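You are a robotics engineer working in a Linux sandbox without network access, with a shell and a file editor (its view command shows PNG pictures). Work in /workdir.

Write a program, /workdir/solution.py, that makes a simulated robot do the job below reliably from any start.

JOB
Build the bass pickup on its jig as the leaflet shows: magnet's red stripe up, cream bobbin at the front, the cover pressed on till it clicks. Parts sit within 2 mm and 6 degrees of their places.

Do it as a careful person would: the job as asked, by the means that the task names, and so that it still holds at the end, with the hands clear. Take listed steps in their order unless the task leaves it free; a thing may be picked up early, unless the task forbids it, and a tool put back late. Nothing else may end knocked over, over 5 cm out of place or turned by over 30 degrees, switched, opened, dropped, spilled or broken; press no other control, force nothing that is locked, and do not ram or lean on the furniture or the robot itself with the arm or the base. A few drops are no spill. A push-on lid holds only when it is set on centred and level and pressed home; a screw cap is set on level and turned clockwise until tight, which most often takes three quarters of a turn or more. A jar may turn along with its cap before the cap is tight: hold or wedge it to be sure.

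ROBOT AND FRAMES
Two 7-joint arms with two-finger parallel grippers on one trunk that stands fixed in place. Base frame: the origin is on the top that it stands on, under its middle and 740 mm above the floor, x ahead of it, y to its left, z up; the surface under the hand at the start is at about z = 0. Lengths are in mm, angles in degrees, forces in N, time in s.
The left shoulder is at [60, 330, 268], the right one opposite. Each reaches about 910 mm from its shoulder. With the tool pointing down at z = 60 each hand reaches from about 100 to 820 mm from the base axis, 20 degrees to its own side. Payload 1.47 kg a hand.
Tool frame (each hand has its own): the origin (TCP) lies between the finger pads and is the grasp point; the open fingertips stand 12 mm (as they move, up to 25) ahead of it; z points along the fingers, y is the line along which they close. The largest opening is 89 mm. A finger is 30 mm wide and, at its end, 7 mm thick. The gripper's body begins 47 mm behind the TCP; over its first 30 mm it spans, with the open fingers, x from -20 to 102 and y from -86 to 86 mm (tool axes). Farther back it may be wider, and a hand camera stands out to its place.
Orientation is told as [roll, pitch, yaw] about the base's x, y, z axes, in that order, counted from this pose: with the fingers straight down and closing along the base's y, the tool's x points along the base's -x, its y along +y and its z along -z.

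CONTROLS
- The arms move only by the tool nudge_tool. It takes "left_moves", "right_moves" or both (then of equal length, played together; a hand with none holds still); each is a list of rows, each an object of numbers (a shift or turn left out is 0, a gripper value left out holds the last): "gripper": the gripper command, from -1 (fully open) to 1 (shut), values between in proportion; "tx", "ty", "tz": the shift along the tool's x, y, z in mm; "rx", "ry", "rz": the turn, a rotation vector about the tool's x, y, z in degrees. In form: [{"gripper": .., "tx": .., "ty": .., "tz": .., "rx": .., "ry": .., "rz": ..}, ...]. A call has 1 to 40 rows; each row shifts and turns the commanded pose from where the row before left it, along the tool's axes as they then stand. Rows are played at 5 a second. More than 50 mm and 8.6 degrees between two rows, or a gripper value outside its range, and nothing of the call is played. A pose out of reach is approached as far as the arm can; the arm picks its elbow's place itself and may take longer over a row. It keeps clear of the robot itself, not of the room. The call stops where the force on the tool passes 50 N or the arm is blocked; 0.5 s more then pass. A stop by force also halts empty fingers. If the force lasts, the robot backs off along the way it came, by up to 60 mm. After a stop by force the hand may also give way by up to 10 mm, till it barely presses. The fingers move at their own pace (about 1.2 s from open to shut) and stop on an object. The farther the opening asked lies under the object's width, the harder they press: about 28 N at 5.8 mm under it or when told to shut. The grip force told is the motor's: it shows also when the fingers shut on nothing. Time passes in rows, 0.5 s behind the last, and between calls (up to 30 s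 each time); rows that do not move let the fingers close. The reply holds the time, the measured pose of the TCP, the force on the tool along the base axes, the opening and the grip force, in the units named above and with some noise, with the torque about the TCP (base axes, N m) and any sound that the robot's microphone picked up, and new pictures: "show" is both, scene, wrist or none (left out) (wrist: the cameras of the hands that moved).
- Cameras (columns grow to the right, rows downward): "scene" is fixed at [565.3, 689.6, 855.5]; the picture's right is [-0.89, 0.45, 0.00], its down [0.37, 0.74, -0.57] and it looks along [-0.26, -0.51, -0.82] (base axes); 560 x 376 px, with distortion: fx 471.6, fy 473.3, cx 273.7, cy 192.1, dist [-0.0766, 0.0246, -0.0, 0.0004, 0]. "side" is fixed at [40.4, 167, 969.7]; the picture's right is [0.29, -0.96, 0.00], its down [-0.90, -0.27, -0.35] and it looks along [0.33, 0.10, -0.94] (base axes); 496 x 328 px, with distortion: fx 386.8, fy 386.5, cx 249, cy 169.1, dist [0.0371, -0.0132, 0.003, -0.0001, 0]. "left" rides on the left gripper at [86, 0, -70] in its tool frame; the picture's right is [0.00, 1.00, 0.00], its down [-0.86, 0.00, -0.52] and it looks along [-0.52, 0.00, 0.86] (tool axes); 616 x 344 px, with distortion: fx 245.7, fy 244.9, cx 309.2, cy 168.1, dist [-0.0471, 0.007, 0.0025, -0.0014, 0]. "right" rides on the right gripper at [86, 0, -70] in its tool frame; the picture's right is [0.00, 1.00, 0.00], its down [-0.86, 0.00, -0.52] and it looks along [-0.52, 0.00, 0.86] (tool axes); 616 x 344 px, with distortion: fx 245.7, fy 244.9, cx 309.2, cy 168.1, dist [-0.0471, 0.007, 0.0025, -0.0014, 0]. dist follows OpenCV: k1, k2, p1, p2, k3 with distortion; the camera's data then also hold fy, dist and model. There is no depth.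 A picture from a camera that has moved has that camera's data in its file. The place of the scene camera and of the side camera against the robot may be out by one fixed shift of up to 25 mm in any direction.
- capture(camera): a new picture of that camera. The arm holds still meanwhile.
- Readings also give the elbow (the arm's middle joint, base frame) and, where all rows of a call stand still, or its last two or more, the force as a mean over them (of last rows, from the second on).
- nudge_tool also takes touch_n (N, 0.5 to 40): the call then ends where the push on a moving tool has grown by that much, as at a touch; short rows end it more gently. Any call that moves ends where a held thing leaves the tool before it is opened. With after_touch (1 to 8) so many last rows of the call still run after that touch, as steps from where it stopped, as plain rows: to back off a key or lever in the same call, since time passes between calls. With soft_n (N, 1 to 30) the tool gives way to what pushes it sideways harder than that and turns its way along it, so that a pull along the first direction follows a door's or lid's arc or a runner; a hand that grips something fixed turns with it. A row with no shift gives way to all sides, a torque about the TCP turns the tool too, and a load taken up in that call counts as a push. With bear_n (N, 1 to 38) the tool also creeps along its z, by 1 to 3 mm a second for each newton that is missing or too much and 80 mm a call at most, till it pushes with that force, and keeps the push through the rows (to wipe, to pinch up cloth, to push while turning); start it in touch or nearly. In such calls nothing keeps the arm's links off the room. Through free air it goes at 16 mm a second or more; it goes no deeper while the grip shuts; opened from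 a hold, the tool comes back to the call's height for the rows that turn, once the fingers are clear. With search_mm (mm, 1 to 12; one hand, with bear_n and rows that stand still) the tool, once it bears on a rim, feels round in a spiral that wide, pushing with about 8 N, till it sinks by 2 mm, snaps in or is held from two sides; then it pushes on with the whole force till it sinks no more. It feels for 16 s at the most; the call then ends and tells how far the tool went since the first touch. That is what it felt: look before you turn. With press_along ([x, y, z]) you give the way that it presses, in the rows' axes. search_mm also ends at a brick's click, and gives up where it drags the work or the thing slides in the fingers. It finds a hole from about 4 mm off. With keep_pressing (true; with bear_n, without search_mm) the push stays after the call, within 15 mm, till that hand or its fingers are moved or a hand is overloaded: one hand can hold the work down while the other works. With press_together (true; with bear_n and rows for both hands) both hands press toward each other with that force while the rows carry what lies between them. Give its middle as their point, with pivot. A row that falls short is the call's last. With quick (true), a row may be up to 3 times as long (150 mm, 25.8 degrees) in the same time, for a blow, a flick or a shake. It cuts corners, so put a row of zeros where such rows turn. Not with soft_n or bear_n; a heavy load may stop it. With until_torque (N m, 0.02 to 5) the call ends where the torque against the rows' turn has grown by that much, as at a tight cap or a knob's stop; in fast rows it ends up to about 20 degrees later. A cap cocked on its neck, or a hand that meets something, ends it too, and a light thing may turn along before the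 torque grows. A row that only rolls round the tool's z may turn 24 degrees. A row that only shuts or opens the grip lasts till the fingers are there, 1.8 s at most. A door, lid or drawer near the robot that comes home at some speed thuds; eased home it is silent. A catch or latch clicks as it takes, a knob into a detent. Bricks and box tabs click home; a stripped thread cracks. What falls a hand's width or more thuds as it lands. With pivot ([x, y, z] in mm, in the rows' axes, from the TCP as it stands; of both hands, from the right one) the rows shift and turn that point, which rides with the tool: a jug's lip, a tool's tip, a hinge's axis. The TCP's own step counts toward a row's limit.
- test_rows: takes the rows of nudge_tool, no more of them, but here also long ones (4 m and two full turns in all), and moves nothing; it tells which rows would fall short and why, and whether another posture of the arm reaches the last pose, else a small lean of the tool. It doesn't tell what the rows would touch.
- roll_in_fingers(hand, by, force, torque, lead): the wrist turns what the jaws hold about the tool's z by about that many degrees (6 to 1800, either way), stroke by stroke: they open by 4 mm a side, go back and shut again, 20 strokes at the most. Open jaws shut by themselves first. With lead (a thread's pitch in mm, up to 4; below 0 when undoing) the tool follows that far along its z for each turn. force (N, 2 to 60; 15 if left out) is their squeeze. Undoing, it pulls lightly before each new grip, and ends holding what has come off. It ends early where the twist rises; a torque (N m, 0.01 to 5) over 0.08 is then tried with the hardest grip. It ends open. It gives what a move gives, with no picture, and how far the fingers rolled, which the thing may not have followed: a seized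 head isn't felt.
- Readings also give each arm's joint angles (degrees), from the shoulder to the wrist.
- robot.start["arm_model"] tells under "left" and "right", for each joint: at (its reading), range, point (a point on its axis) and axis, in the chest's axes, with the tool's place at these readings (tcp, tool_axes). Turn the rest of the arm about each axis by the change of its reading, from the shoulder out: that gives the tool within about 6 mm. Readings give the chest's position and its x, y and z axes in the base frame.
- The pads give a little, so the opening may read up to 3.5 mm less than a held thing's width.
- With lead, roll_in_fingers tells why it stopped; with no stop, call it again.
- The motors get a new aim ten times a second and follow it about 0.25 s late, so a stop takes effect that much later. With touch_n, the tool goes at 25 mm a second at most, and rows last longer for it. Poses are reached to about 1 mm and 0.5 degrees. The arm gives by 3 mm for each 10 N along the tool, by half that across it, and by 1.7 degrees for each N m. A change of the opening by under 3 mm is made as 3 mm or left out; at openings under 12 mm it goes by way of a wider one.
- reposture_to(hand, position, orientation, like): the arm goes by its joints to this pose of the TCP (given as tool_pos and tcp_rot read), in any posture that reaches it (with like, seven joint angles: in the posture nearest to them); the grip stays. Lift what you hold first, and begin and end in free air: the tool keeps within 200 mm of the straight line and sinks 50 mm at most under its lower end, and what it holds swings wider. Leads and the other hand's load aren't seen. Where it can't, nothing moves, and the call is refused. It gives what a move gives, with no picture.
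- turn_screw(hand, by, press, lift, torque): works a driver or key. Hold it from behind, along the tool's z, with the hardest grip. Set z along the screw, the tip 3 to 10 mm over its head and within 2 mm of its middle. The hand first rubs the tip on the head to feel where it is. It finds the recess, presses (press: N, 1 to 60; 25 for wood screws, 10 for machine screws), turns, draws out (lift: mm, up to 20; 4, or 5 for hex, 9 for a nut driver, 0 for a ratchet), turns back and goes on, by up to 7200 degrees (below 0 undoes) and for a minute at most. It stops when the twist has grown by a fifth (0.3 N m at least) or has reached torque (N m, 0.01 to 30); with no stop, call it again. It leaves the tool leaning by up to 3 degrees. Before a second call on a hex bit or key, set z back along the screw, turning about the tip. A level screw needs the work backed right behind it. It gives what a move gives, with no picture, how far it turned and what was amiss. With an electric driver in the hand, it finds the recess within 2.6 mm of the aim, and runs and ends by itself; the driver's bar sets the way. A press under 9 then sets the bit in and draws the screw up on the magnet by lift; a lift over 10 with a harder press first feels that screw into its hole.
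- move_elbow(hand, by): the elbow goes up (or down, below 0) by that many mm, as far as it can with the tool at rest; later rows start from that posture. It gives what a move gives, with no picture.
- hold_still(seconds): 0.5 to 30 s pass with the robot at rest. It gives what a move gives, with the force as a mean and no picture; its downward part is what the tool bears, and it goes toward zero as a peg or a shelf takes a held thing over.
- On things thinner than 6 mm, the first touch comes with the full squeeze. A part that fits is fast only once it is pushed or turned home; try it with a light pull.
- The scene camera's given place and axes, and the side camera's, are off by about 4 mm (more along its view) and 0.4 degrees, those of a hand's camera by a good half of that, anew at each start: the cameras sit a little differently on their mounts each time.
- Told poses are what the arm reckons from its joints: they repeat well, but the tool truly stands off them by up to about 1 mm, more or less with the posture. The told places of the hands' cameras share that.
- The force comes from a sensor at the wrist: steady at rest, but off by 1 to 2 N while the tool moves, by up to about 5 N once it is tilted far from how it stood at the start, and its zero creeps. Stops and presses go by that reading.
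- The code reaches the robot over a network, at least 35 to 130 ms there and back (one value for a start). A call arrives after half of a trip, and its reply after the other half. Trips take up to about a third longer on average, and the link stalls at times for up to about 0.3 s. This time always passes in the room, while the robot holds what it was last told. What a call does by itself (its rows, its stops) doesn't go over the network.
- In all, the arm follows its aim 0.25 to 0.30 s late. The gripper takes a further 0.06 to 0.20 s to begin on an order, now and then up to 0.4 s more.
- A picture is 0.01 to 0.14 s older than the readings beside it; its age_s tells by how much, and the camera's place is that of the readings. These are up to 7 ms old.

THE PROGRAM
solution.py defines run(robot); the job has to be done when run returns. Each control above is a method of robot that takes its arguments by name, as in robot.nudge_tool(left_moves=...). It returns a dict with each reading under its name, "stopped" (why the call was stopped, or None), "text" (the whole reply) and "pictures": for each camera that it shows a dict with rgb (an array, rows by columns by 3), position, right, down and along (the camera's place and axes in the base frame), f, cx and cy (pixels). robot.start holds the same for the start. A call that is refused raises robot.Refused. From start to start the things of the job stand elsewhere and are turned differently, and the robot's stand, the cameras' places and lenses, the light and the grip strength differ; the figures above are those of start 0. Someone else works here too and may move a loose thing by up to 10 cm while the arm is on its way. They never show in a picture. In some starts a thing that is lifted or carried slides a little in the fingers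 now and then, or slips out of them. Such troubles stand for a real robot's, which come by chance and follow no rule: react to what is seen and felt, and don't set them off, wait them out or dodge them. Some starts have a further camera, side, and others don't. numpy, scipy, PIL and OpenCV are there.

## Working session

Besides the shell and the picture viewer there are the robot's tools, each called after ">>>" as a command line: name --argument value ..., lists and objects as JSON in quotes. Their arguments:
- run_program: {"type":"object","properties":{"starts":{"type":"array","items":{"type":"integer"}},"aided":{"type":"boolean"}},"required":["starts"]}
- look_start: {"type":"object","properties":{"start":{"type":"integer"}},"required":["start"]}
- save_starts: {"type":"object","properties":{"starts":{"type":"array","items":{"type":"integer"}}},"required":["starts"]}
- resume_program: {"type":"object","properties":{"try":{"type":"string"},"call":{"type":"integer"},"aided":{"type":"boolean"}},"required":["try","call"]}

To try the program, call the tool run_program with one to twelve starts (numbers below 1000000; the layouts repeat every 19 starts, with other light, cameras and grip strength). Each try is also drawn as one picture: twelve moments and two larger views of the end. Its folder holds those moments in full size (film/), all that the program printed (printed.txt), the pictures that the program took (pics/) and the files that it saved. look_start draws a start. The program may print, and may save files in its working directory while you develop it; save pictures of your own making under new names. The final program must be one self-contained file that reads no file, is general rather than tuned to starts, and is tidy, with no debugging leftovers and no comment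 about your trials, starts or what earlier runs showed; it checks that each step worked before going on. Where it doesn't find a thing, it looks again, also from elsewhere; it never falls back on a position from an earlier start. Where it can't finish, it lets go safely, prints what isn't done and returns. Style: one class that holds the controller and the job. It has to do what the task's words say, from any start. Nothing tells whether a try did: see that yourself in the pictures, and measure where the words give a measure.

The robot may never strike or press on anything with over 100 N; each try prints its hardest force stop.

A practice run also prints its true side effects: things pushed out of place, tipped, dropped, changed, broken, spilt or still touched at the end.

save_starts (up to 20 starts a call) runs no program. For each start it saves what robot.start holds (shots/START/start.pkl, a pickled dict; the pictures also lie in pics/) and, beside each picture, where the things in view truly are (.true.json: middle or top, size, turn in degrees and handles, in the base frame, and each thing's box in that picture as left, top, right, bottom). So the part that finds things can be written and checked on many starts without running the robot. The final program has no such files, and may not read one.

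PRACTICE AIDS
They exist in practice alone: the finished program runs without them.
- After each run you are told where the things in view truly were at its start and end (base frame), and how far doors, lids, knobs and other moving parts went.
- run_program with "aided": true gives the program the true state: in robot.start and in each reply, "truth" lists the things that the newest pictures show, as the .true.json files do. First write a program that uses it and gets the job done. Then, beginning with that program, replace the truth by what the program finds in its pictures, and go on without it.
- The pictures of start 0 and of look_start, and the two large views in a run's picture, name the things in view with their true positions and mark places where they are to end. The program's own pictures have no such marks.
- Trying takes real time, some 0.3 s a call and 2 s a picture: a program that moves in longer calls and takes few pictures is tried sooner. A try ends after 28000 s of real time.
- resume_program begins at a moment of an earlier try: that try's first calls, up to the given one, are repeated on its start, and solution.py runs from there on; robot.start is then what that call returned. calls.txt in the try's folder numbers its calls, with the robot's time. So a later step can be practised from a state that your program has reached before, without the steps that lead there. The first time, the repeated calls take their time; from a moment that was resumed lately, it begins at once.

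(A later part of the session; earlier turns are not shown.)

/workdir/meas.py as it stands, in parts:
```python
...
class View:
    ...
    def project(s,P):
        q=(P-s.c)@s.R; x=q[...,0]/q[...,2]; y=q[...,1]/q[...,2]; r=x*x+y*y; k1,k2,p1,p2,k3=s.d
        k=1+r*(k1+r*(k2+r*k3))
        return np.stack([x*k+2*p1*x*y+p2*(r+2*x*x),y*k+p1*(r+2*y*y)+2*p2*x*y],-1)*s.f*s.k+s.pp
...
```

>>> run_program --starts '[0,1,2,3,4,5,6,8,13,15,16,18]'

```text
start 0: the program ran to its end; ended at 11 s after 6 calls; force stops 0; side effects: none; picture: runs/010_start0/film.png
truly, at the start (base frame, mm): brass baseplate middle [306.0, 337.0, 9.0], turned 92.0 degrees; bar magnet middle [465.0, 210.0, 3.0], turned 51.0 degrees; cream bobbin middle [564.0, 228.0, 7.0], turned -124.0 degrees; black bobbin middle [532.0, 348.0, 7.0], turned -142.0 degrees; pole piece middle [263.0, 59.0, 13.0], turned 118.0 degrees; pole piece middle [203.0, 186.0, 13.0], turned 112.0 degrees; pole piece middle [68.0, 160.0, 13.0], turned 114.0 degrees; pole piece middle [350.0, 56.0, 13.0], turned -12.0 degrees; pole piece middle [514.0, 253.0, 13.0], turned 174.0 degrees; pole piece middle [435.0, 242.0, 5.0], turned 45.0 degrees; pole piece middle [214.0, 276.0, 13.0], turned -15.0 degrees; pole piece middle [390.0, 159.0, 13.0], turned 141.0 degrees; pickup cover middle [291.0, -16.0, 11.0], turned -154.0 degrees; leaflet middle [608.0, 16.0, 133.0], turned -146.0 degrees; magnet rest middle [424.0, 127.0, 5.0], turned -135.0 degrees; pole rack middle [191.0, 92.0, 7.0], turned -135.0 degrees
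truly, at the end (base frame, mm): brass baseplate middle [306.0, 337.0, 9.0], turned 92.0 degrees; bar magnet middle [465.0, 210.0, 3.0], turned 51.0 degrees; cream bobbin middle [564.0, 228.0, 7.0], turned -124.0 degrees; black bobbin middle [532.0, 348.0, 7.0], turned -142.0 degrees; pole piece middle [263.0, 59.0, 13.0], turned 118.0 degrees; pole piece middle [203.0, 186.0, 13.0], turned 112.0 degrees; pole piece middle [68.0, 160.0, 13.0], turned 114.0 degrees; pole piece middle [350.0, 56.0, 13.0], turned -12.0 degrees; pole piece middle [514.0, 253.0, 13.0], turned 174.0 degrees; pole piece middle [435.0, 242.0, 5.0], turned 45.0 degrees; pole piece middle [214.0, 276.0, 13.0], turned -15.0 degrees; pole piece middle [390.0, 159.0, 13.0], turned 141.0 degrees; pickup cover middle [291.0, -16.0, 11.0], turned -154.0 degrees; leaflet middle [608.0, 16.0, 133.0], turned -146.0 degrees; magnet rest middle [424.0, 127.0, 5.0], turned -135.0 degrees; pole rack middle [191.0, 92.0, 7.0], turned -135.0 degrees
left -36.0 [-22.3, -23.7, -10.0, 119.0, -4.1, 84.4, 58.7] [0.0, 0.1, -90.2] None 1.9
left -36.0 [-6.1, -25.7, -22.2, 118.9, -9.6, 85.1, -25.6] [-0.2, 0.1, 179.9] None 3.8
left -36.0 [14.0, -31.2, -36.2, 118.5, -17.7, 87.4, -107.6] [-0.3, 0.0, 89.8] None 5.6
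right -51.39999999999998 [22.0, 5.4, 28.7, 92.8, -2.5, 82.6, -38.9] [-0.1, 0.0, -90.1] None 7.5
right -51.39999999999998 [25.5, 5.0, 25.0, 93.2, -2.0, 82.3, 50.6] [-0.1, -0.1, -180.0] None 9.4
right -51.39999999999998 [28.7, 4.8, 21.5, 93.4, -1.8, 82.1, 140.4] [-0.1, -0.1, 90.0] None 11.3
24.743795156478882

start 1: the program ran to its end; ended at 11 s after 6 calls; force stops 0; side effects: none; picture: runs/010_start1/film.png
truly, at the start (base frame, mm): brass baseplate middle [623.0, 223.0, 9.0], turned -115.0 degrees; bar magnet middle [392.0, 135.0, 5.0], turned -22.0 degrees; cream bobbin middle [567.0, 254.0, 7.0], turned -148.0 degrees; black bobbin middle [535.0, 315.0, 7.0], turned -136.0 degrees; pole piece middle [349.0, -85.0, 13.0], turned -41.0 degrees; pole piece middle [466.0, 300.0, 13.0], turned -114.0 degrees; pole piece middle [482.0, 178.0, 13.0], turned 62.0 degrees; pole piece middle [525.0, 89.0, 13.0], turned -175.0 degrees; pole piece middle [261.0, 229.0, 13.0], turned 28.0 degrees; pole piece middle [233.0, 243.0, 13.0], turned -23.0 degrees; pole piece middle [200.0, -27.0, 13.0], turned -174.0 degrees; pole piece middle [342.0, 256.0, 13.0], turned -109.0 degrees; pickup cover middle [401.0, 2.0, 11.0], turned -154.0 degrees; baseplate rest middle [456.0, 371.0, 6.0], turned -135.0 degrees; leaflet middle [575.0, -53.0, 133.0], turned -135.0 degrees; magnet rest middle [414.0, 119.0, 5.0], turned -139.0 degrees
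truly, at the end (base frame, mm): brass baseplate middle [623.0, 223.0, 9.0], turned -115.0 degrees; bar magnet middle [392.0, 135.0, 5.0], turned -22.0 degrees; cream bobbin middle [567.0, 254.0, 7.0], turned -148.0 degrees; black bobbin middle [535.0, 315.0, 7.0], turned -136.0 degrees; pole piece middle [349.0, -85.0, 13.0], turned -41.0 degrees; pole piece middle [466.0, 300.0, 13.0], turned -114.0 degrees; pole piece middle [482.0, 178.0, 13.0], turned 62.0 degrees; pole piece middle [525.0, 89.0, 13.0], turned -175.0 degrees; pole piece middle [261.0, 229.0, 13.0], turned 28.0 degrees; pole piece middle [233.0, 243.0, 13.0], turned -23.0 degrees; pole piece middle [200.0, -27.0, 13.0], turned -174.0 degrees; pole piece middle [342.0, 256.0, 13.0], turned -109.0 degrees; pickup cover middle [401.0, 2.0, 11.0], turned -154.0 degrees; baseplate rest middle [456.0, 371.0, 6.0], turned -135.0 degrees; leaflet middle [575.0, -53.0, 133.0], turned -135.0 degrees; magnet rest middle [414.0, 119.0, 5.0], turned -139.0 degrees
left -29.399999999999977 [-32.6, -17.5, 7.6, 123.8, 2.3, 73.5, 64.1] [0.0, 0.0, -89.9] None 1.8
left -29.399999999999977 [-20.1, -17.4, -3.3, 123.9, -1.1, 73.4, -22.7] [-0.1, 0.1, -179.8] None 3.7
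left -29.399999999999977 [-10.5, -17.8, -11.7, 124.0, -3.7, 73.3, -110.5] [-0.2, -0.1, 90.1] None 5.5
right -48.60000000000002 [42.6, 3.5, 5.9, 95.0, -0.4, 81.7, -41.3] [-0.1, -0.1, -90.1] None 7.3
right -48.60000000000002 [43.4, 3.4, 5.0, 95.0, -0.2, 81.7, 48.7] [0.0, -0.2, 179.8] None 9.2
right -48.60000000000002 [44.3, 3.3, 4.1, 95.3, -0.2, 81.4, 138.5] [0.0, -0.1, 89.9] None 11.0
24.154369354248047

start 2: the program ran to its end; ended at 11 s after 6 calls; force stops 0; side effects: none; picture: runs/010_start2/film.png
truly, at the start (base frame, mm): brass baseplate middle [292.0, 356.0, 16.0], turned -170.0 degrees; bar magnet middle [377.0, 61.0, 11.0], turned 105.0 degrees; cream bobbin middle [503.0, 103.0, 7.0], turned -138.0 degrees; black bobbin middle [471.0, 325.0, 7.0], turned -155.0 degrees; pole piece middle [468.0, 161.0, 13.0], turned 81.0 degrees; pole piece middle [407.0, 10.0, 13.0], turned 111.0 degrees; pole piece middle [131.0, 144.0, 13.0], turned -166.0 degrees; pole piece middle [86.0, 157.0, 13.0], turned -73.0 degrees; pole piece middle [45.0, 150.0, 13.0], turned 112.0 degrees; pole piece middle [303.0, 38.0, 13.0], turned 44.0 degrees; pole piece middle [218.0, 291.0, 13.0], turned 2.0 degrees; pole piece middle [155.0, 195.0, 13.0], turned 26.0 degrees; pickup cover middle [246.0, -19.0, 11.0], turned -118.0 degrees; baseplate rest middle [374.0, 343.0, 6.0], turned -148.0 degrees; leaflet middle [548.0, -67.0, 133.0], turned -143.0 degrees; magnet rest middle [389.0, 92.0, 5.0], turned -135.0 degrees
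truly, at the end (base frame, mm): brass baseplate middle [292.0, 356.0, 16.0], turned -170.0 degrees; bar magnet middle [377.0, 61.0, 11.0], turned 105.0 degrees; cream bobbin middle [503.0, 103.0, 7.0], turned -138.0 degrees; black bobbin middle [471.0, 325.0, 7.0], turned -155.0 degrees; pole piece middle [468.0, 161.0, 13.0], turned 81.0 degrees; pole piece middle [407.0, 10.0, 13.0], turned 111.0 degrees; pole piece middle [131.0, 144.0, 13.0], turned -166.0 degrees; pole piece middle [86.0, 157.0, 13.0], turned -73.0 degrees; pole piece middle [45.0, 150.0, 13.0], turned 112.0 degrees; pole piece middle [303.0, 38.0, 13.0], turned 44.0 degrees; pole piece middle [218.0, 291.0, 13.0], turned 2.0 degrees; pole piece middle [155.0, 195.0, 13.0], turned 26.0 degrees; pickup cover middle [246.0, -19.0, 11.0], turned -118.0 degrees; baseplate rest middle [374.0, 343.0, 6.0], turned -148.0 degrees; leaflet middle [548.0, -67.0, 133.0], turned -143.0 degrees; magnet rest middle [389.0, 92.0, 5.0], turned -135.0 degrees
left -28.5 [-44.8, -15.4, 23.2, 125.3, 6.4, 69.1, 65.5] [-0.1, -0.1, -89.9] None 1.8
left -28.5 [-35.1, -14.6, 14.6, 125.5, 3.9, 68.7, -22.4] [0.0, 0.0, 180.0] None 3.5
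left -28.5 [-23.3, -14.1, 3.8, 125.5, 1.2, 68.6, -110.0] [-0.1, 0.2, 90.0] None 5.3
right -50.5 [47.8, 6.1, 2.5, 97.4, -0.3, 76.7, -39.6] [-0.1, -0.1, -90.1] None 7.1
right -50.5 [49.7, 6.1, 0.4, 97.4, 0.1, 76.7, 50.1] [0.0, -0.2, 179.9] None 8.9
right -50.5 [51.8, 5.9, -1.8, 97.6, 0.3, 76.5, 140.0] [0.1, -0.1, 89.9] None 10.6
24.489137649536133

start 3: the program ran to its end; ended at 11 s after 6 calls; force stops 0; side effects: none; picture: runs/010_start3/film.png
truly, at the start (base frame, mm): brass baseplate middle [509.0, 172.0, 17.0], turned 120.0 degrees; bar magnet middle [410.0, 129.0, 5.0], turned 151.0 degrees; cream bobbin middle [499.0, 227.0, 7.0], turned -128.0 degrees; black bobbin middle [492.0, 294.0, 7.0], turned -130.0 degrees; pole piece middle [102.0, 61.0, 13.0], turned -47.0 degrees; pole piece middle [245.0, 73.0, 5.0], turned 7.0 degrees; pole piece middle [157.0, 188.0, 13.0], turned 41.0 degrees; pole piece middle [215.0, 313.0, 13.0], turned -178.0 degrees; pole piece middle [190.0, -21.0, 13.0], turned 35.0 degrees; pole piece middle [419.0, 173.0, 13.0], turned 27.0 degrees; pole piece middle [226.0, 26.0, 13.0], turned 167.0 degrees; pole piece middle [46.0, 203.0, 13.0], turned -105.0 degrees; pickup cover middle [346.0, 71.0, 11.0], turned -173.0 degrees; leaflet middle [623.0, 4.0, 133.0], turned -138.0 degrees; magnet rest middle [438.0, 124.0, 5.0], turned -128.0 degrees; baseplate rest middle [456.0, 371.0, 6.0], turned -135.0 degrees
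truly, at the end (base frame, mm): brass baseplate middle [509.0, 172.0, 17.0], turned 120.0 degrees; bar magnet middle [410.0, 129.0, 5.0], turned 151.0 degrees; cream bobbin middle [499.0, 227.0, 7.0], turned -128.0 degrees; black bobbin middle [492.0, 294.0, 7.0], turned -130.0 degrees; pole piece middle [102.0, 61.0, 13.0], turned -47.0 degrees; pole piece middle [245.0, 73.0, 5.0], turned 7.0 degrees; pole piece middle [157.0, 188.0, 13.0], turned 41.0 degrees; pole piece middle [215.0, 313.0, 13.0], turned -178.0 degrees; pole piece middle [190.0, -21.0, 13.0], turned 35.0 degrees; pole piece middle [419.0, 173.0, 13.0], turned 27.0 degrees; pole piece middle [226.0, 26.0, 13.0], turned 167.0 degrees; pole piece middle [46.0, 203.0, 13.0], turned -105.0 degrees; pickup cover middle [346.0, 71.0, 11.0], turned -173.0 degrees; leaflet middle [623.0, 4.0, 133.0], turned -138.0 degrees; magnet rest middle [438.0, 124.0, 5.0], turned -128.0 degrees; baseplate rest middle [456.0, 371.0, 6.0], turned -135.0 degrees
left -18.19999999999999 [-23.7, -17.8, 10.0, 117.2, 3.1, 80.5, 75.3] [-0.1, -0.1, -90.0] None 1.8
left -18.19999999999999 [-11.2, -17.5, -0.4, 117.2, -0.2, 80.4, -11.7] [-0.1, -0.1, 179.9] None 3.6
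left -18.19999999999999 [1.2, -18.1, -10.9, 117.4, -3.4, 80.3, -98.5] [-0.1, 0.0, 90.1] None 5.4
right -39.80000000000001 [23.8, 17.0, 13.4, 88.2, -4.0, 75.3, -52.2] [0.0, 0.1, -90.1] None 7.3
right -39.80000000000001 [31.5, 16.6, 4.3, 88.2, -1.2, 75.2, 36.1] [-0.1, 0.0, 179.9] None 9.1
right -39.80000000000001 [39.1, 16.5, -4.6, 88.4, 1.4, 75.0, 124.4] [-0.1, -0.1, 89.9] None 10.9
23.672465562820435

start 4: the program ran to its end; ended at 11 s after 6 calls; force stops 0; side effects: none; picture: runs/010_start4/film.png
truly, at the start (base frame, mm): brass baseplate middle [605.0, 205.0, 9.0], turned -150.0 degrees; bar magnet middle [386.0, 67.0, 3.0], turned -58.0 degrees; cream bobbin middle [529.0, 235.0, 7.0], turned -132.0 degrees; black bobbin middle [542.0, 320.0, 7.0], turned 58.0 degrees; pole piece middle [232.0, 321.0, 13.0], turned 59.0 degrees; pole piece middle [457.0, 292.0, 13.0], turned 1.0 degrees; pole piece middle [284.0, 285.0, 13.0], turned 36.0 degrees; pole piece middle [390.0, -66.0, 13.0], turned 45.0 degrees; pole piece middle [494.0, 165.0, 13.0], turned 122.0 degrees; pole piece middle [313.0, 230.0, 13.0], turned 124.0 degrees; pole piece middle [376.0, 10.0, 13.0], turned -112.0 degrees; pickup cover middle [267.0, -47.0, 11.0], turned -137.0 degrees; leaflet middle [572.0, -64.0, 133.0], turned -135.0 degrees; magnet rest middle [424.0, 127.0, 5.0], turned -135.0 degrees; baseplate rest middle [456.0, 371.0, 6.0], turned -135.0 degrees; pole rack middle [191.0, 92.0, 7.0], turned -135.0 degrees
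truly, at the end (base frame, mm): brass baseplate middle [605.0, 205.0, 9.0], turned -150.0 degrees; bar magnet middle [386.0, 67.0, 3.0], turned -58.0 degrees; cream bobbin middle [529.0, 235.0, 7.0], turned -132.0 degrees; black bobbin middle [542.0, 320.0, 7.0], turned 58.0 degrees; pole piece middle [232.0, 321.0, 13.0], turned 59.0 degrees; pole piece middle [457.0, 292.0, 13.0], turned 1.0 degrees; pole piece middle [284.0, 285.0, 13.0], turned 36.0 degrees; pole piece middle [390.0, -66.0, 13.0], turned 45.0 degrees; pole piece middle [56.0, 57.0, 13.0], turned 159.0 degrees; pole piece middle [494.0, 165.0, 13.0], turned 122.0 degrees; pole piece middle [313.0, 230.0, 13.0], turned 124.0 degrees; pole piece middle [376.0, 10.0, 13.0], turned -112.0 degrees; pickup cover middle [267.0, -47.0, 11.0], turned -137.0 degrees; leaflet middle [572.0, -64.0, 133.0], turned -135.0 degrees; magnet rest middle [424.0, 127.0, 5.0], turned -135.0 degrees; baseplate rest middle [456.0, 371.0, 6.0], turned -135.0 degrees
left -34.39999999999998 [-32.3, -28.0, 7.3, 128.7, 3.5, 79.2, 63.5] [0.0, -0.1, -90.0] None 1.9
left -34.39999999999998 [-13.9, -28.0, -7.1, 128.7, -3.4, 79.2, -19.7] [0.1, -0.1, 179.9] None 3.7
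left -34.39999999999998 [3.3, -30.0, -20.4, 128.6, -10.2, 80.1, -102.9] [0.2, 0.0, 89.8] None 5.5
right -47.69999999999999 [43.7, 2.2, 4.1, 103.8, -0.2, 74.1, -42.4] [0.0, -0.1, -89.8] None 7.4
right -47.69999999999999 [43.6, 2.2, 4.0, 103.9, -0.1, 74.0, 47.7] [0.0, -0.1, 179.9] None 9.2
right -47.69999999999999 [43.6, 2.0, 4.0, 104.1, -0.1, 73.8, 137.5] [-0.1, -0.2, 90.2] None 11.1
22.836140632629395

start 5: the program ran to its end; ended at 11 s after 6 calls; force stops 0; side effects: none; picture: runs/010_start5/film.png
truly, at the start (base frame, mm): brass baseplate middle [451.0, 314.0, 21.0], turned 106.0 degrees; bar magnet middle [456.0, 147.0, 3.0], turned 144.0 degrees; cream bobbin middle [579.0, 266.0, 7.0], turned 12.0 degrees; black bobbin middle [475.0, 225.0, 7.0], turned -102.0 degrees; pole piece middle [76.0, 103.0, 13.0], turned 13.0 degrees; pole piece middle [364.0, 69.0, 13.0], turned 164.0 degrees; pole piece middle [430.0, 51.0, 13.0], turned 119.0 degrees; pole piece middle [306.0, -85.0, 13.0], turned 63.0 degrees; pole piece middle [322.0, 300.0, 13.0], turned -127.0 degrees; pole piece middle [252.0, 250.0, 13.0], turned -138.0 degrees; pole piece middle [330.0, 243.0, 9.0], turned 29.0 degrees; pole piece middle [364.0, 115.0, 13.0], turned -71.0 degrees; pickup cover middle [255.0, -3.0, 11.0], turned -122.0 degrees; leaflet middle [529.0, -47.0, 133.0], turned -132.0 degrees; baseplate rest middle [449.0, 376.0, 6.0], turned -132.0 degrees; magnet rest middle [424.0, 127.0, 5.0], turned -135.0 degrees
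truly, at the end (base frame, mm): brass baseplate middle [451.0, 314.0, 21.0], turned 106.0 degrees; bar magnet middle [456.0, 147.0, 3.0], turned 144.0 degrees; cream bobbin middle [579.0, 266.0, 7.0], turned 12.0 degrees; black bobbin middle [475.0, 225.0, 7.0], turned -102.0 degrees; pole piece middle [76.0, 103.0, 13.0], turned 13.0 degrees; pole piece middle [364.0, 69.0, 13.0], turned 164.0 degrees; pole piece middle [430.0, 51.0, 13.0], turned 119.0 degrees; pole piece middle [306.0, -85.0, 13.0], turned 63.0 degrees; pole piece middle [322.0, 300.0, 13.0], turned -127.0 degrees; pole piece middle [252.0, 250.0, 13.0], turned -138.0 degrees; pole piece middle [330.0, 243.0, 9.0], turned 29.0 degrees; pole piece middle [364.0, 115.0, 13.0], turned -71.0 degrees; pickup cover middle [255.0, -3.0, 11.0], turned -122.0 degrees; leaflet middle [529.0, -47.0, 133.0], turned -132.0 degrees; baseplate rest middle [449.0, 376.0, 6.0], turned -132.0 degrees; magnet rest middle [424.0, 127.0, 5.0], turned -135.0 degrees
left -31.19999999999999 [-64.9, -14.5, 42.8, 117.6, 10.3, 73.3, 63.8] [0.1, 0.0, -90.2] None 1.8
left -31.19999999999999 [-50.5, -12.0, 30.4, 117.7, 6.4, 72.8, -22.6] [0.0, 0.0, 180.0] None 3.6
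left -31.19999999999999 [-41.9, -11.3, 22.5, 117.8, 4.5, 72.6, -111.0] [-0.1, 0.0, 90.1] None 5.4
right -37.89999999999998 [19.2, 12.4, 17.2, 89.2, -3.7, 79.0, -53.5] [-0.1, 0.0, -89.9] None 7.3
right -37.89999999999998 [25.4, 12.0, 9.9, 89.4, -1.9, 78.7, 35.5] [-0.2, 0.0, 180.0] None 9.1
right -37.89999999999998 [31.5, 11.7, 3.1, 89.7, -0.6, 78.4, 124.8] [-0.2, -0.1, 89.9] None 10.9
22.850104093551636

start 6: the program ran to its end; ended at 11 s after 6 calls; force stops 0; side effects: none; picture: runs/010_start6/film.png
truly, at the start (base frame, mm): brass baseplate middle [177.0, -43.0, 17.0], turned 76.0 degrees; bar magnet middle [431.0, -272.0, 3.0], turned -173.0 degrees; cream bobbin middle [329.0, -60.0, 7.0], turned -60.0 degrees; black bobbin middle [197.0, -96.0, 7.0], turned -93.0 degrees; pole piece middle [380.0, -148.0, 13.0], turned 6.0 degrees; pole piece middle [368.0, -365.0, 13.0], turned -76.0 degrees; pole piece middle [432.0, -204.0, 13.0], turned 73.0 degrees; pole piece middle [171.0, -248.0, 13.0], turned 67.0 degrees; pole piece middle [178.0, -178.0, 13.0], turned 36.0 degrees; pole piece middle [176.0, -573.0, 13.0], turned 176.0 degrees; pole piece middle [154.0, -492.0, 13.0], turned 163.0 degrees; pole piece middle [291.0, -153.0, 13.0], turned 136.0 degrees; pickup cover middle [328.0, -431.0, 11.0], turned 5.0 degrees; pole rack middle [220.0, -450.0, 7.0], turned -90.0 degrees; leaflet middle [604.0, -223.0, 133.0], turned -93.0 degrees; magnet rest middle [360.0, -260.0, 5.0], turned -90.0 degrees
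truly, at the end (base frame, mm): brass baseplate middle [177.0, -43.0, 17.0], turned 76.0 degrees; bar magnet middle [431.0, -272.0, 3.0], turned -173.0 degrees; cream bobbin middle [329.0, -60.0, 7.0], turned -60.0 degrees; black bobbin middle [197.0, -96.0, 7.0], turned -93.0 degrees; pole piece middle [380.0, -148.0, 13.0], turned 6.0 degrees; pole piece middle [368.0, -365.0, 13.0], turned -76.0 degrees; pole piece middle [432.0, -204.0, 13.0], turned 73.0 degrees; pole piece middle [171.0, -248.0, 13.0], turned 67.0 degrees; pole piece middle [178.0, -178.0, 13.0], turned 36.0 degrees; pole piece middle [176.0, -573.0, 13.0], turned 176.0 degrees; pole piece middle [154.0, -492.0, 13.0], turned 163.0 degrees; pole piece middle [291.0, -153.0, 13.0], turned 136.0 degrees; pickup cover middle [328.0, -431.0, 11.0], turned 5.0 degrees; pole rack middle [220.0, -450.0, 7.0], turned -90.0 degrees; leaflet middle [604.0, -223.0, 133.0], turned -93.0 degrees; magnet rest middle [360.0, -260.0, 5.0], turned -90.0 degrees
left -317.8 [30.5, 10.2, 11.1, 85.0, -2.0, 85.0, -48.4] [0.0, 0.0, 90.0] None 1.9
left -317.8 [35.1, 10.1, 5.7, 84.9, -0.9, 85.1, 40.8] [0.0, -0.2, 180.0] None 3.8
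left -317.8 [39.7, 9.9, 0.5, 85.2, 0.0, 84.7, 130.1] [0.1, -0.2, -90.1] None 5.6
right -321.1 [-46.9, -20.6, 16.5, 128.3, 6.0, 71.4, 56.7] [-0.1, 0.2, 90.0] None 7.5
right -321.1 [-33.9, -19.8, 5.2, 128.4, 1.9, 71.2, -29.7] [0.0, 0.2, -179.9] None 9.4
right -321.1 [-21.7, -19.6, -5.5, 128.3, -1.8, 71.3, -116.4] [0.1, 0.1, -89.9] None 11.3
25.48119306564331

start 8: the program ran to its end; ended at 11 s after 6 calls; force stops 0; side effects: none; picture: runs/010_start8/film.png
truly, at the start (base frame, mm): brass baseplate middle [268.0, 131.0, 16.0], turned -1.0 degrees; bar magnet middle [358.0, 101.0, 9.0], turned 128.0 degrees; cream bobbin middle [133.0, 155.0, 7.0], turned 31.0 degrees; black bobbin middle [143.0, 40.0, 7.0], turned -18.0 degrees; pole piece middle [514.0, 29.0, 13.0], turned -150.0 degrees; pole piece middle [242.0, 229.0, 13.0], turned -98.0 degrees; pole piece middle [625.0, 131.0, 13.0], turned -106.0 degrees; pole piece middle [603.0, -96.0, 13.0], turned -75.0 degrees; pole piece middle [260.0, -104.0, 13.0], turned 42.0 degrees; pole piece middle [387.0, -114.0, 13.0], turned 68.0 degrees; pole piece middle [589.0, 11.0, 13.0], turned 34.0 degrees; pole piece middle [350.0, -143.0, 13.0], turned 168.0 degrees; pickup cover middle [470.0, 156.0, 11.0], turned -18.0 degrees; leaflet middle [396.0, 367.0, 133.0], turned 0.0 degrees; magnet rest middle [319.0, 129.0, 5.0], turned 1.0 degrees; pole rack middle [500.0, -30.0, 7.0], turned 0.0 degrees
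truly, at the end (base frame, mm): brass baseplate middle [268.0, 131.0, 16.0], turned -1.0 degrees; bar magnet middle [358.0, 101.0, 9.0], turned 128.0 degrees; cream bobbin middle [133.0, 155.0, 7.0], turned 31.0 degrees; black bobbin middle [143.0, 40.0, 7.0], turned -18.0 degrees; pole piece middle [514.0, 29.0, 13.0], turned -150.0 degrees; pole piece middle [242.0, 229.0, 13.0], turned -98.0 degrees; pole piece middle [625.0, 131.0, 13.0], turned -106.0 degrees; pole piece middle [603.0, -96.0, 13.0], turned -75.0 degrees; pole piece middle [260.0, -104.0, 13.0], turned 42.0 degrees; pole piece middle [387.0, -114.0, 13.0], turned 68.0 degrees; pole piece middle [589.0, 11.0, 13.0], turned 34.0 degrees; pole piece middle [350.0, -143.0, 13.0], turned 168.0 degrees; pickup cover middle [470.0, 156.0, 11.0], turned -18.0 degrees; leaflet middle [396.0, 367.0, 133.0], turned 0.0 degrees; magnet rest middle [319.0, 129.0, 5.0], turned 1.0 degrees; pole rack middle [500.0, -30.0, 7.0], turned 0.0 degrees
left -339.9 [11.1, -21.1, 6.3, 128.0, 2.2, 73.1, -73.9] [0.0, -0.2, 89.8] None 1.8
left -339.9 [-2.5, -22.3, 17.7, 128.0, 6.9, 73.4, 11.9] [0.0, 0.1, 179.9] None 3.6
left -339.9 [-19.7, -25.6, 31.8, 127.8, 13.6, 74.6, 95.5] [0.2, 0.0, -90.3] None 5.5
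right -42.0 [46.1, -19.8, -9.9, 119.4, -3.5, 80.4, -52.5] [-0.1, -0.1, -90.2] None 7.4
right -42.0 [33.9, -19.5, 0.1, 119.4, 0.2, 80.2, 34.1] [0.0, -0.2, 179.8] None 9.3
right -42.0 [19.1, -20.2, 12.2, 119.4, 4.5, 80.3, 119.9] [0.1, -0.2, 89.9] None 11.1
24.922037601470947

start 13: the program ran to its end; ended at 11 s after 6 calls; force stops 0; side effects: none; picture: runs/010_start13/film.png
truly, at the start (base frame, mm): brass baseplate middle [271.0, 306.0, 18.0], turned -139.0 degrees; bar magnet middle [367.0, 95.0, 3.0], turned -75.0 degrees; cream bobbin middle [536.0, 203.0, 7.0], turned 157.0 degrees; black bobbin middle [475.0, 351.0, 7.0], turned -116.0 degrees; pole piece middle [301.0, 238.0, 13.0], turned 55.0 degrees; pole piece middle [442.0, 185.0, 13.0], turned 143.0 degrees; pole piece middle [71.0, 66.0, 13.0], turned -115.0 degrees; pole piece middle [437.0, 53.0, 13.0], turned -16.0 degrees; pole piece middle [491.0, 146.0, 13.0], turned 137.0 degrees; pole piece middle [84.0, 147.0, 13.0], turned 103.0 degrees; pole piece middle [238.0, 204.0, 13.0], turned -103.0 degrees; pole piece middle [399.0, 31.0, 13.0], turned 118.0 degrees; pickup cover middle [248.0, -28.0, 11.0], turned 168.0 degrees; leaflet middle [628.0, 9.0, 133.0], turned -138.0 degrees; magnet rest middle [424.0, 127.0, 5.0], turned -135.0 degrees; baseplate rest middle [315.0, 348.0, 6.0], turned -117.0 degrees
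truly, at the end (base frame, mm): brass baseplate middle [271.0, 306.0, 18.0], turned -139.0 degrees; bar magnet middle [367.0, 95.0, 3.0], turned -75.0 degrees; cream bobbin middle [536.0, 203.0, 7.0], turned 157.0 degrees; black bobbin middle [475.0, 351.0, 7.0], turned -116.0 degrees; pole piece middle [301.0, 238.0, 13.0], turned 55.0 degrees; pole piece middle [442.0, 185.0, 13.0], turned 143.0 degrees; pole piece middle [71.0, 66.0, 13.0], turned -115.0 degrees; pole piece middle [437.0, 53.0, 13.0], turned -16.0 degrees; pole piece middle [491.0, 146.0, 13.0], turned 137.0 degrees; pole piece middle [84.0, 147.0, 13.0], turned 103.0 degrees; pole piece middle [238.0, 204.0, 13.0], turned -103.0 degrees; pole piece middle [399.0, 31.0, 13.0], turned 118.0 degrees; pickup cover middle [248.0, -28.0, 11.0], turned 168.0 degrees; leaflet middle [628.0, 9.0, 133.0], turned -138.0 degrees; magnet rest middle [424.0, 127.0, 5.0], turned -135.0 degrees; baseplate rest middle [315.0, 348.0, 6.0], turned -117.0 degrees
left -31.399999999999977 [-38.4, -20.9, 15.7, 130.3, 5.9, 70.0, 64.0] [0.0, 0.0, -90.2] None 1.8
left -31.399999999999977 [-26.3, -20.2, 5.0, 130.4, 1.9, 69.8, -22.2] [0.0, 0.0, -180.0] None 3.6
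left -31.399999999999977 [-11.6, -20.3, -7.8, 130.4, -2.8, 69.8, -108.2] [0.0, 0.0, 89.8] None 5.4
right -45.5 [47.4, 16.8, -3.4, 92.5, 1.1, 70.8, -46.1] [0.0, 0.0, -90.1] None 7.2
right -45.5 [57.4, 17.1, -15.0, 92.7, 4.8, 70.7, 41.2] [-0.2, 0.0, -179.9] None 9.1
right -45.5 [64.4, 18.1, -23.5, 92.2, 7.6, 71.3, 129.3] [0.1, 0.0, 90.3] None 10.9
24.335732460021973

start 15: the program ran to its end; ended at 11 s after 6 calls; force stops 0; side effects: none; picture: runs/010_start15/film.png
truly, at the start (base frame, mm): brass baseplate middle [560.0, -89.0, 9.0], turned 75.0 degrees; bar magnet middle [341.0, -108.0, 13.0], turned 152.0 degrees; cream bobbin middle [477.0, -156.0, 7.0], turned -161.0 degrees; black bobbin middle [477.0, -93.0, 7.0], turned -161.0 degrees; pole piece middle [145.0, -45.0, 13.0], turned 4.0 degrees; pole piece middle [77.0, -57.0, 13.0], turned 26.0 degrees; pole piece middle [167.0, 102.0, 13.0], turned -176.0 degrees; pole piece middle [326.0, 84.0, 13.0], turned 148.0 degrees; pole piece middle [205.0, -35.0, 13.0], turned -174.0 degrees; pole piece middle [281.0, 178.0, 13.0], turned -8.0 degrees; pole piece middle [425.0, 53.0, 13.0], turned -128.0 degrees; pole piece middle [244.0, 48.0, 13.0], turned -83.0 degrees; pickup cover middle [232.0, -118.0, 11.0], turned 148.0 degrees; leaflet middle [359.0, -310.0, 133.0], turned -175.0 degrees; magnet rest middle [340.0, -110.0, 5.0], turned 180.0 degrees; baseplate rest middle [535.0, 40.0, 6.0], turned 180.0 degrees
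truly, at the end (base frame, mm): brass baseplate middle [560.0, -89.0, 9.0], turned 75.0 degrees; bar magnet middle [341.0, -108.0, 13.0], turned 152.0 degrees; cream bobbin middle [477.0, -156.0, 7.0], turned -161.0 degrees; black bobbin middle [477.0, -93.0, 7.0], turned -161.0 degrees; pole piece middle [145.0, -45.0, 13.0], turned 4.0 degrees; pole piece middle [77.0, -57.0, 13.0], turned 26.0 degrees; pole piece middle [167.0, 102.0, 13.0], turned -176.0 degrees; pole piece middle [326.0, 84.0, 13.0], turned 148.0 degrees; pole piece middle [205.0, -35.0, 13.0], turned -174.0 degrees; pole piece middle [281.0, 178.0, 13.0], turned -8.0 degrees; pole piece middle [425.0, 53.0, 13.0], turned -128.0 degrees; pole piece middle [244.0, 48.0, 13.0], turned -83.0 degrees; pickup cover middle [232.0, -118.0, 11.0], turned 148.0 degrees; leaflet middle [359.0, -310.0, 133.0], turned -175.0 degrees; magnet rest middle [340.0, -110.0, 5.0], turned 180.0 degrees; baseplate rest middle [535.0, 40.0, 6.0], turned 180.0 degrees
left -317.0 [44.9, -25.6, -11.2, 124.6, -4.9, 80.6, -54.4] [0.0, 0.0, 90.1] None 1.8
left -317.0 [28.9, -25.0, 1.5, 124.7, 0.6, 80.4, 30.0] [0.0, -0.1, 180.0] None 3.6
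left -317.0 [13.0, -26.1, 13.8, 124.7, 6.2, 80.7, 114.4] [0.0, -0.1, -90.1] None 5.5
right -13.5 [26.3, -10.3, -15.1, 114.1, -2.8, 76.0, -77.8] [-0.1, -0.1, -90.0] None 7.3
right -13.5 [18.2, -10.0, -7.7, 114.1, -1.3, 76.0, 11.1] [0.0, -0.1, 179.8] None 9.1
right -13.5 [10.4, -10.1, -0.7, 114.4, 0.0, 75.7, 99.7] [0.0, -0.1, 90.1] None 11.0
24.417121648788452

start 16: the program ran to its end; ended at 11 s after 6 calls; force stops 0; side effects: none; picture: runs/010_start16/film.png
truly, at the start (base frame, mm): brass baseplate middle [458.0, 362.0, 20.0], turned -63.0 degrees; bar magnet middle [341.0, 51.0, 3.0], turned 66.0 degrees; cream bobbin middle [483.0, 100.0, 7.0], turned -142.0 degrees; black bobbin middle [468.0, 275.0, 7.0], turned -132.0 degrees; pole piece middle [249.0, 216.0, 13.0], turned 1.0 degrees; pole piece middle [168.0, -39.0, 13.0], turned -18.0 degrees; pole piece middle [322.0, -67.0, 13.0], turned -152.0 degrees; pole piece middle [455.0, 163.0, 13.0], turned 121.0 degrees; pole piece middle [227.0, 173.0, 13.0], turned 111.0 degrees; pole piece middle [224.0, 30.0, 13.0], turned 15.0 degrees; pole piece middle [414.0, 158.0, 13.0], turned 15.0 degrees; pole piece middle [414.0, 66.0, 13.0], turned 123.0 degrees; pickup cover middle [265.0, -21.0, 11.0], turned -139.0 degrees; leaflet middle [523.0, -59.0, 133.0], turned -135.0 degrees; magnet rest middle [389.0, 92.0, 5.0], turned -135.0 degrees; baseplate rest middle [415.0, 343.0, 6.0], turned -131.0 degrees
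truly, at the end (base frame, mm): brass baseplate middle [458.0, 362.0, 20.0], turned -63.0 degrees; bar magnet middle [341.0, 51.0, 3.0], turned 66.0 degrees; cream bobbin middle [483.0, 100.0, 7.0], turned -142.0 degrees; black bobbin middle [468.0, 275.0, 7.0], turned -132.0 degrees; pole piece middle [249.0, 216.0, 13.0], turned 1.0 degrees; pole piece middle [168.0, -39.0, 13.0], turned -18.0 degrees; pole piece middle [322.0, -67.0, 13.0], turned -152.0 degrees; pole piece middle [455.0, 163.0, 13.0], turned 121.0 degrees; pole piece middle [227.0, 173.0, 13.0], turned 111.0 degrees; pole piece middle [224.0, 30.0, 13.0], turned 15.0 degrees; pole piece middle [414.0, 158.0, 13.0], turned 15.0 degrees; pole piece middle [414.0, 66.0, 13.0], turned 123.0 degrees; pickup cover middle [265.0, -21.0, 11.0], turned -139.0 degrees; leaflet middle [523.0, -59.0, 133.0], turned -135.0 degrees; magnet rest middle [389.0, 92.0, 5.0], turned -135.0 degrees; baseplate rest middle [415.0, 343.0, 6.0], turned -131.0 degrees
left -337.8 [17.0, -32.7, -5.7, 131.5, -3.2, 81.1, -77.4] [0.0, -0.1, 89.9] None 1.8
left -337.8 [-3.0, -32.9, 9.2, 131.4, 5.0, 81.3, 3.9] [0.0, -0.1, 179.9] None 3.7
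left -337.8 [-24.9, -36.8, 24.8, 131.1, 14.7, 83.4, 83.6] [0.0, 0.0, -90.0] None 5.6
right -37.5 [32.5, 4.8, 4.7, 100.0, -0.4, 75.1, -52.8] [0.0, 0.0, -89.9] None 7.5
right -37.5 [34.4, 4.8, 2.7, 100.1, -0.1, 75.1, 37.0] [-0.1, -0.1, -179.9] None 9.3
right -37.5 [36.4, 4.7, 0.6, 100.2, 0.1, 75.0, 126.9] [0.0, -0.2, 90.0] None 11.2
23.560511827468872

start 18: the program ran to its end; ended at 11 s after 6 calls; force stops 0; side effects: none; picture: runs/010_start18/film.png
truly, at the start (base frame, mm): brass baseplate middle [64.0, -104.0, 9.0], turned -4.0 degrees; bar magnet middle [398.0, 140.0, 3.0], turned -70.0 degrees; cream bobbin middle [221.0, 181.0, 7.0], turned 7.0 degrees; black bobbin middle [171.0, 53.0, 7.0], turned 6.0 degrees; pole piece middle [362.0, -244.0, 13.0], turned -170.0 degrees; pole piece middle [257.0, 78.0, 13.0], turned -160.0 degrees; pole piece middle [496.0, -211.0, 13.0], turned -115.0 degrees; pole piece middle [351.0, 74.0, 13.0], turned -163.0 degrees; pole piece middle [419.0, 45.0, 13.0], turned 120.0 degrees; pole piece middle [310.0, 217.0, 13.0], turned 7.0 degrees; pole piece middle [340.0, -76.0, 13.0], turned 68.0 degrees; pole piece middle [431.0, 30.0, 5.0], turned 33.0 degrees; pickup cover middle [491.0, 179.0, 11.0], turned 173.0 degrees; leaflet middle [383.0, 349.0, 133.0], turned 0.0 degrees; magnet rest middle [310.0, 110.0, 5.0], turned 0.0 degrees; pole rack middle [500.0, -30.0, 7.0], turned 0.0 degrees
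truly, at the end (base frame, mm): brass baseplate middle [64.0, -104.0, 9.0], turned -4.0 degrees; bar magnet middle [398.0, 140.0, 3.0], turned -70.0 degrees; cream bobbin middle [221.0, 181.0, 7.0], turned 7.0 degrees; black bobbin middle [171.0, 53.0, 7.0], turned 6.0 degrees; pole piece middle [362.0, -244.0, 13.0], turned -170.0 degrees; pole piece middle [257.0, 78.0, 13.0], turned -160.0 degrees; pole piece middle [496.0, -211.0, 13.0], turned -115.0 degrees; pole piece middle [351.0, 74.0, 13.0], turned -163.0 degrees; pole piece middle [419.0, 45.0, 13.0], turned 120.0 degrees; pole piece middle [310.0, 217.0, 13.0], turned 7.0 degrees; pole piece middle [340.0, -76.0, 13.0], turned 68.0 degrees; pole piece middle [431.0, 30.0, 5.0], turned 33.0 degrees; pickup cover middle [491.0, 179.0, 11.0], turned 173.0 degrees; leaflet middle [383.0, 349.0, 133.0], turned 0.0 degrees; magnet rest middle [310.0, 110.0, 5.0], turned 0.0 degrees; pole rack middle [500.0, -30.0, 7.0], turned 0.0 degrees
left -330.5 [11.4, -25.9, 15.5, 126.5, 6.9, 78.7, -65.9] [0.1, 0.1, 90.0] None 1.8
left -330.5 [-7.2, -29.4, 29.6, 126.1, 14.5, 80.4, 16.8] [0.2, -0.1, -179.9] None 3.6
left -330.5 [-28.4, -38.1, 43.5, 125.3, 25.2, 84.9, 96.1] [0.0, 0.0, -89.8] None 5.4
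right -38.39999999999998 [35.7, -18.0, -0.7, 114.9, -0.2, 83.2, -55.1] [-0.1, -0.1, -89.9] None 7.2
right -38.39999999999998 [22.5, -18.3, 10.0, 114.8, 3.3, 83.3, 31.8] [-0.1, -0.1, 179.8] None 9.0
right -38.39999999999998 [11.2, -19.5, 19.2, 115.0, 6.4, 83.3, 118.7] [-0.1, -0.2, 90.0] None 10.8
25.30868911743164
```

```bash
cd /workdir; ls runs; cat runs/*_start18/printed.txt
```

```text
002_start0
003_start7
004_start7
005_start7
006_start7
007_start7
008_start17
009_start7
010_start0
010_start1
010_start13
010_start15
010_start16
010_start18
010_start2
010_start3
010_start4
010_start5
010_start6
010_start8
left -330.5 [11.4, -25.9, 15.5, 126.5, 6.9, 78.7, -65.9] [0.1, 0.1, 90.0] None 1.8
left -330.5 [-7.2, -29.4, 29.6, 126.1, 14.5, 80.4, 16.8] [0.2, -0.1, -179.9] None 3.6
left -330.5 [-28.4, -38.1, 43.5, 125.3, 25.2, 84.9, 96.1] [0.0, 0.0, -89.8] None 5.4
right -38.39999999999998 [35.7, -18.0, -0.7, 114.9, -0.2, 83.2, -55.1] [-0.1, -0.1, -89.9] None 7.2
right -38.39999999999998 [22.5, -18.3, 10.0, 114.8, 3.3, 83.3, 31.8] [-0.1, -0.1, 179.8] None 9.0
right -38.39999999999998 [11.2, -19.5, 19.2, 115.0, 6.4, 83.3, 118.7] [-0.1, -0.2, 90.0] None 10.8
25.30868911743164
```

```bash
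cd /workdir
cat > col.py <<'E'
import pickle,json,glob,numpy as np,cv2
from meas import View
def truth(s):
    T={}
    for f in glob.glob(f'/workdir/shots/{s}/pics/*.true.json'):
        for t in json.load(open(f))['things']: T[(t['name'],tuple(t['centre']))]=t
    return list(T.values())
def logc(rgb):
    l=np.log(cv2.GaussianBlur(rgb.astype(np.float32),(0,0),0.7)+4); return np.dstack([l[...,0]-l[...,1],l[...,2]-l[...,1],l.mean(2)])
def mat(c):
    b=c[...,1]-c[...,0]; ok=(c[...,2]>np.log(30))&(abs(c[...,0]+c[...,1])<.25)
    t=np.percentile(b[ok],96); m=ok&(b>t-.13); return np.median(c[m],0)
if __name__=='__main__':
  A={}
  for s in (0,1,2,3,4,5,6,8,13,15,16,18):
    L=pickle.load(open(f'runs/010_start{s}/log.pkl','rb')); T=truth(s); ms=[]
    for h,p in L:
        v=View(p); c=logc(p['rgb']); m=mat(c); ms.append(m)
        for t in T:
            a=np.radians(t['yaw']); ex=np.array([np.cos(a),np.sin(a),0]); ey=np.array([-ex[1],ex[0],0]); C=np.array(t['centre']); C[2]=t['foot_top_z'][1]
            if t['name']=='brass baseplate': C[2]=2
            if t['name']=='leaflet': C=C-ey*85; C[2]=15
            if t['tilt']: continue
            nm=t['name']
            if nm=='pole rack': A.setdefault('_',[])
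            if (C-v.c)@v.R[:,2]<100 or np.linalg.norm(C-v.c)>560: continue
            u=v.project(C)
            if 5<u[0]<610 and 5<u[1]<205: A.setdefault(nm,[]).append(c[int(u[1]+.5),int(u[0]+.5)]-m)
    ms=np.array(ms); print(s,np.round(ms[:,0],2),np.round(ms[:,1],2),np.round(np.exp(ms[:,2])))
  for k,a in A.items():
    if a: print(k,len(a),*[np.round(np.percentile(np.array(a)[:,i],[3,25,50,75,97]),2) for i in range(3)])
E
python3 col.py
```

```text
0 [-0.1  -0.1  -0.1  -0.1  -0.1  -0.09] [0.12 0.11 0.12 0.11 0.1  0.1 ] [83. 82. 85. 84. 91. 88.]
1 [-0.09 -0.08 -0.08 -0.09 -0.09 -0.08] [0.05 0.05 0.05 0.07 0.07 0.07] [ 97.  88.  95. 100.  99. 111.]
2 [-0.17 -0.16 -0.16 -0.17 -0.16 -0.16] [0.2  0.2  0.2  0.2  0.2  0.19] [83. 81. 81. 76. 76. 90.]
3 [-0.12 -0.13 -0.12 -0.13 -0.13 -0.13] [0.1  0.1  0.1  0.07 0.07 0.07] [102.  91. 108. 108. 109. 118.]
4 [-0.1  -0.1  -0.1  -0.13 -0.12 -0.12] [0.15 0.15 0.15 0.16 0.16 0.16] [ 97. 100. 103.  89.  91.  82.]
5 [-0.1  -0.1  -0.1  -0.12 -0.12 -0.12] [0.15 0.15 0.15 0.15 0.15 0.15] [115. 114. 109. 122. 116. 120.]
6 [-0.14 -0.14 -0.14 -0.11 -0.1  -0.11] [0.16 0.16 0.16 0.14 0.14 0.14] [ 93.  94.  93. 110. 105. 102.]
8 [-0.15 -0.15 -0.15 -0.12 -0.12 -0.12] [0.19 0.18 0.18 0.16 0.17 0.17] [108. 127. 117. 126. 125. 126.]
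13 [-0.13 -0.13 -0.13 -0.17 -0.17 -0.16] [0.17 0.17 0.17 0.21 0.21 0.21] [114. 108.  98. 124. 116. 121.]
15 [-0.21 -0.21 -0.22 -0.15 -0.15 -0.15] [0.19 0.2  0.2  0.15 0.14 0.14] [112.  93.  90.  94. 100.  99.]
16 [-0.2  -0.21 -0.21 -0.16 -0.15 -0.15] [0.23 0.23 0.23 0.2  0.19 0.19] [109. 104. 101. 105. 106. 113.]
18 [-0.15 -0.14 -0.14 -0.2  -0.2  -0.2 ] [0.2  0.2  0.2  0.23 0.23 0.23] [ 90. 102.  97.  96.  99. 103.]
brass baseplate 10 [0.35 0.37 0.38 0.4  0.44] [-1.3  -1.15 -1.11 -1.1  -1.05] [-0.54 -0.03  0.08  0.12  0.46]
black bobbin 30 [0.13 0.14 0.15 0.16 0.18] [-0.18 -0.16 -0.15 -0.14 -0.09] [-1.02 -0.86 -0.7  -0.51 -0.41]
bar magnet 29 [0.49 0.64 0.71 0.8  1.01] [-0.29 -0.21 -0.19 -0.17 -0.14] [-0.46 -0.23 -0.13 -0.04  0.06]
pole piece 243 [0.03 0.09 0.11 0.13 0.16] [-0.19 -0.15 -0.12 -0.09 -0.03] [-0.13  0.04  0.34  0.6   0.87]
pickup cover 35 [0.62 0.68 0.78 0.94 1.18] [-0.25 -0.19 -0.18 -0.17 -0.16] [-0.5  -0.25 -0.11  0.01  0.13]
leaflet 33 [0.16 0.16 0.17 0.17 0.18] [-0.22 -0.21 -0.21 -0.2  -0.19] [0.37 0.45 0.51 0.57 0.64]
magnet rest 44 [0.21 0.27 0.32 0.36 0.57] [-1.21 -0.53 -0.42 -0.32 -0.21] [-0.4  -0.01  0.18  0.25  0.29]
pole rack 15 [0.33 0.33 0.34 0.34 0.36] [-0.57 -0.54 -0.53 -0.53 -0.51] [0.22 0.25 0.29 0.32 0.34]
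cream bobbin 28 [0.19 0.2  0.2  0.21 0.23] [-0.5  -0.33 -0.32 -0.31 -0.3 ] [0.21 0.54 0.6  0.63 0.65]
baseplate rest 26 [0.12 0.31 0.34 0.36 0.39] [-0.72 -0.56 -0.48 -0.43 -0.12] [-0.56 -0.05  0.12  0.16  0.26]
```

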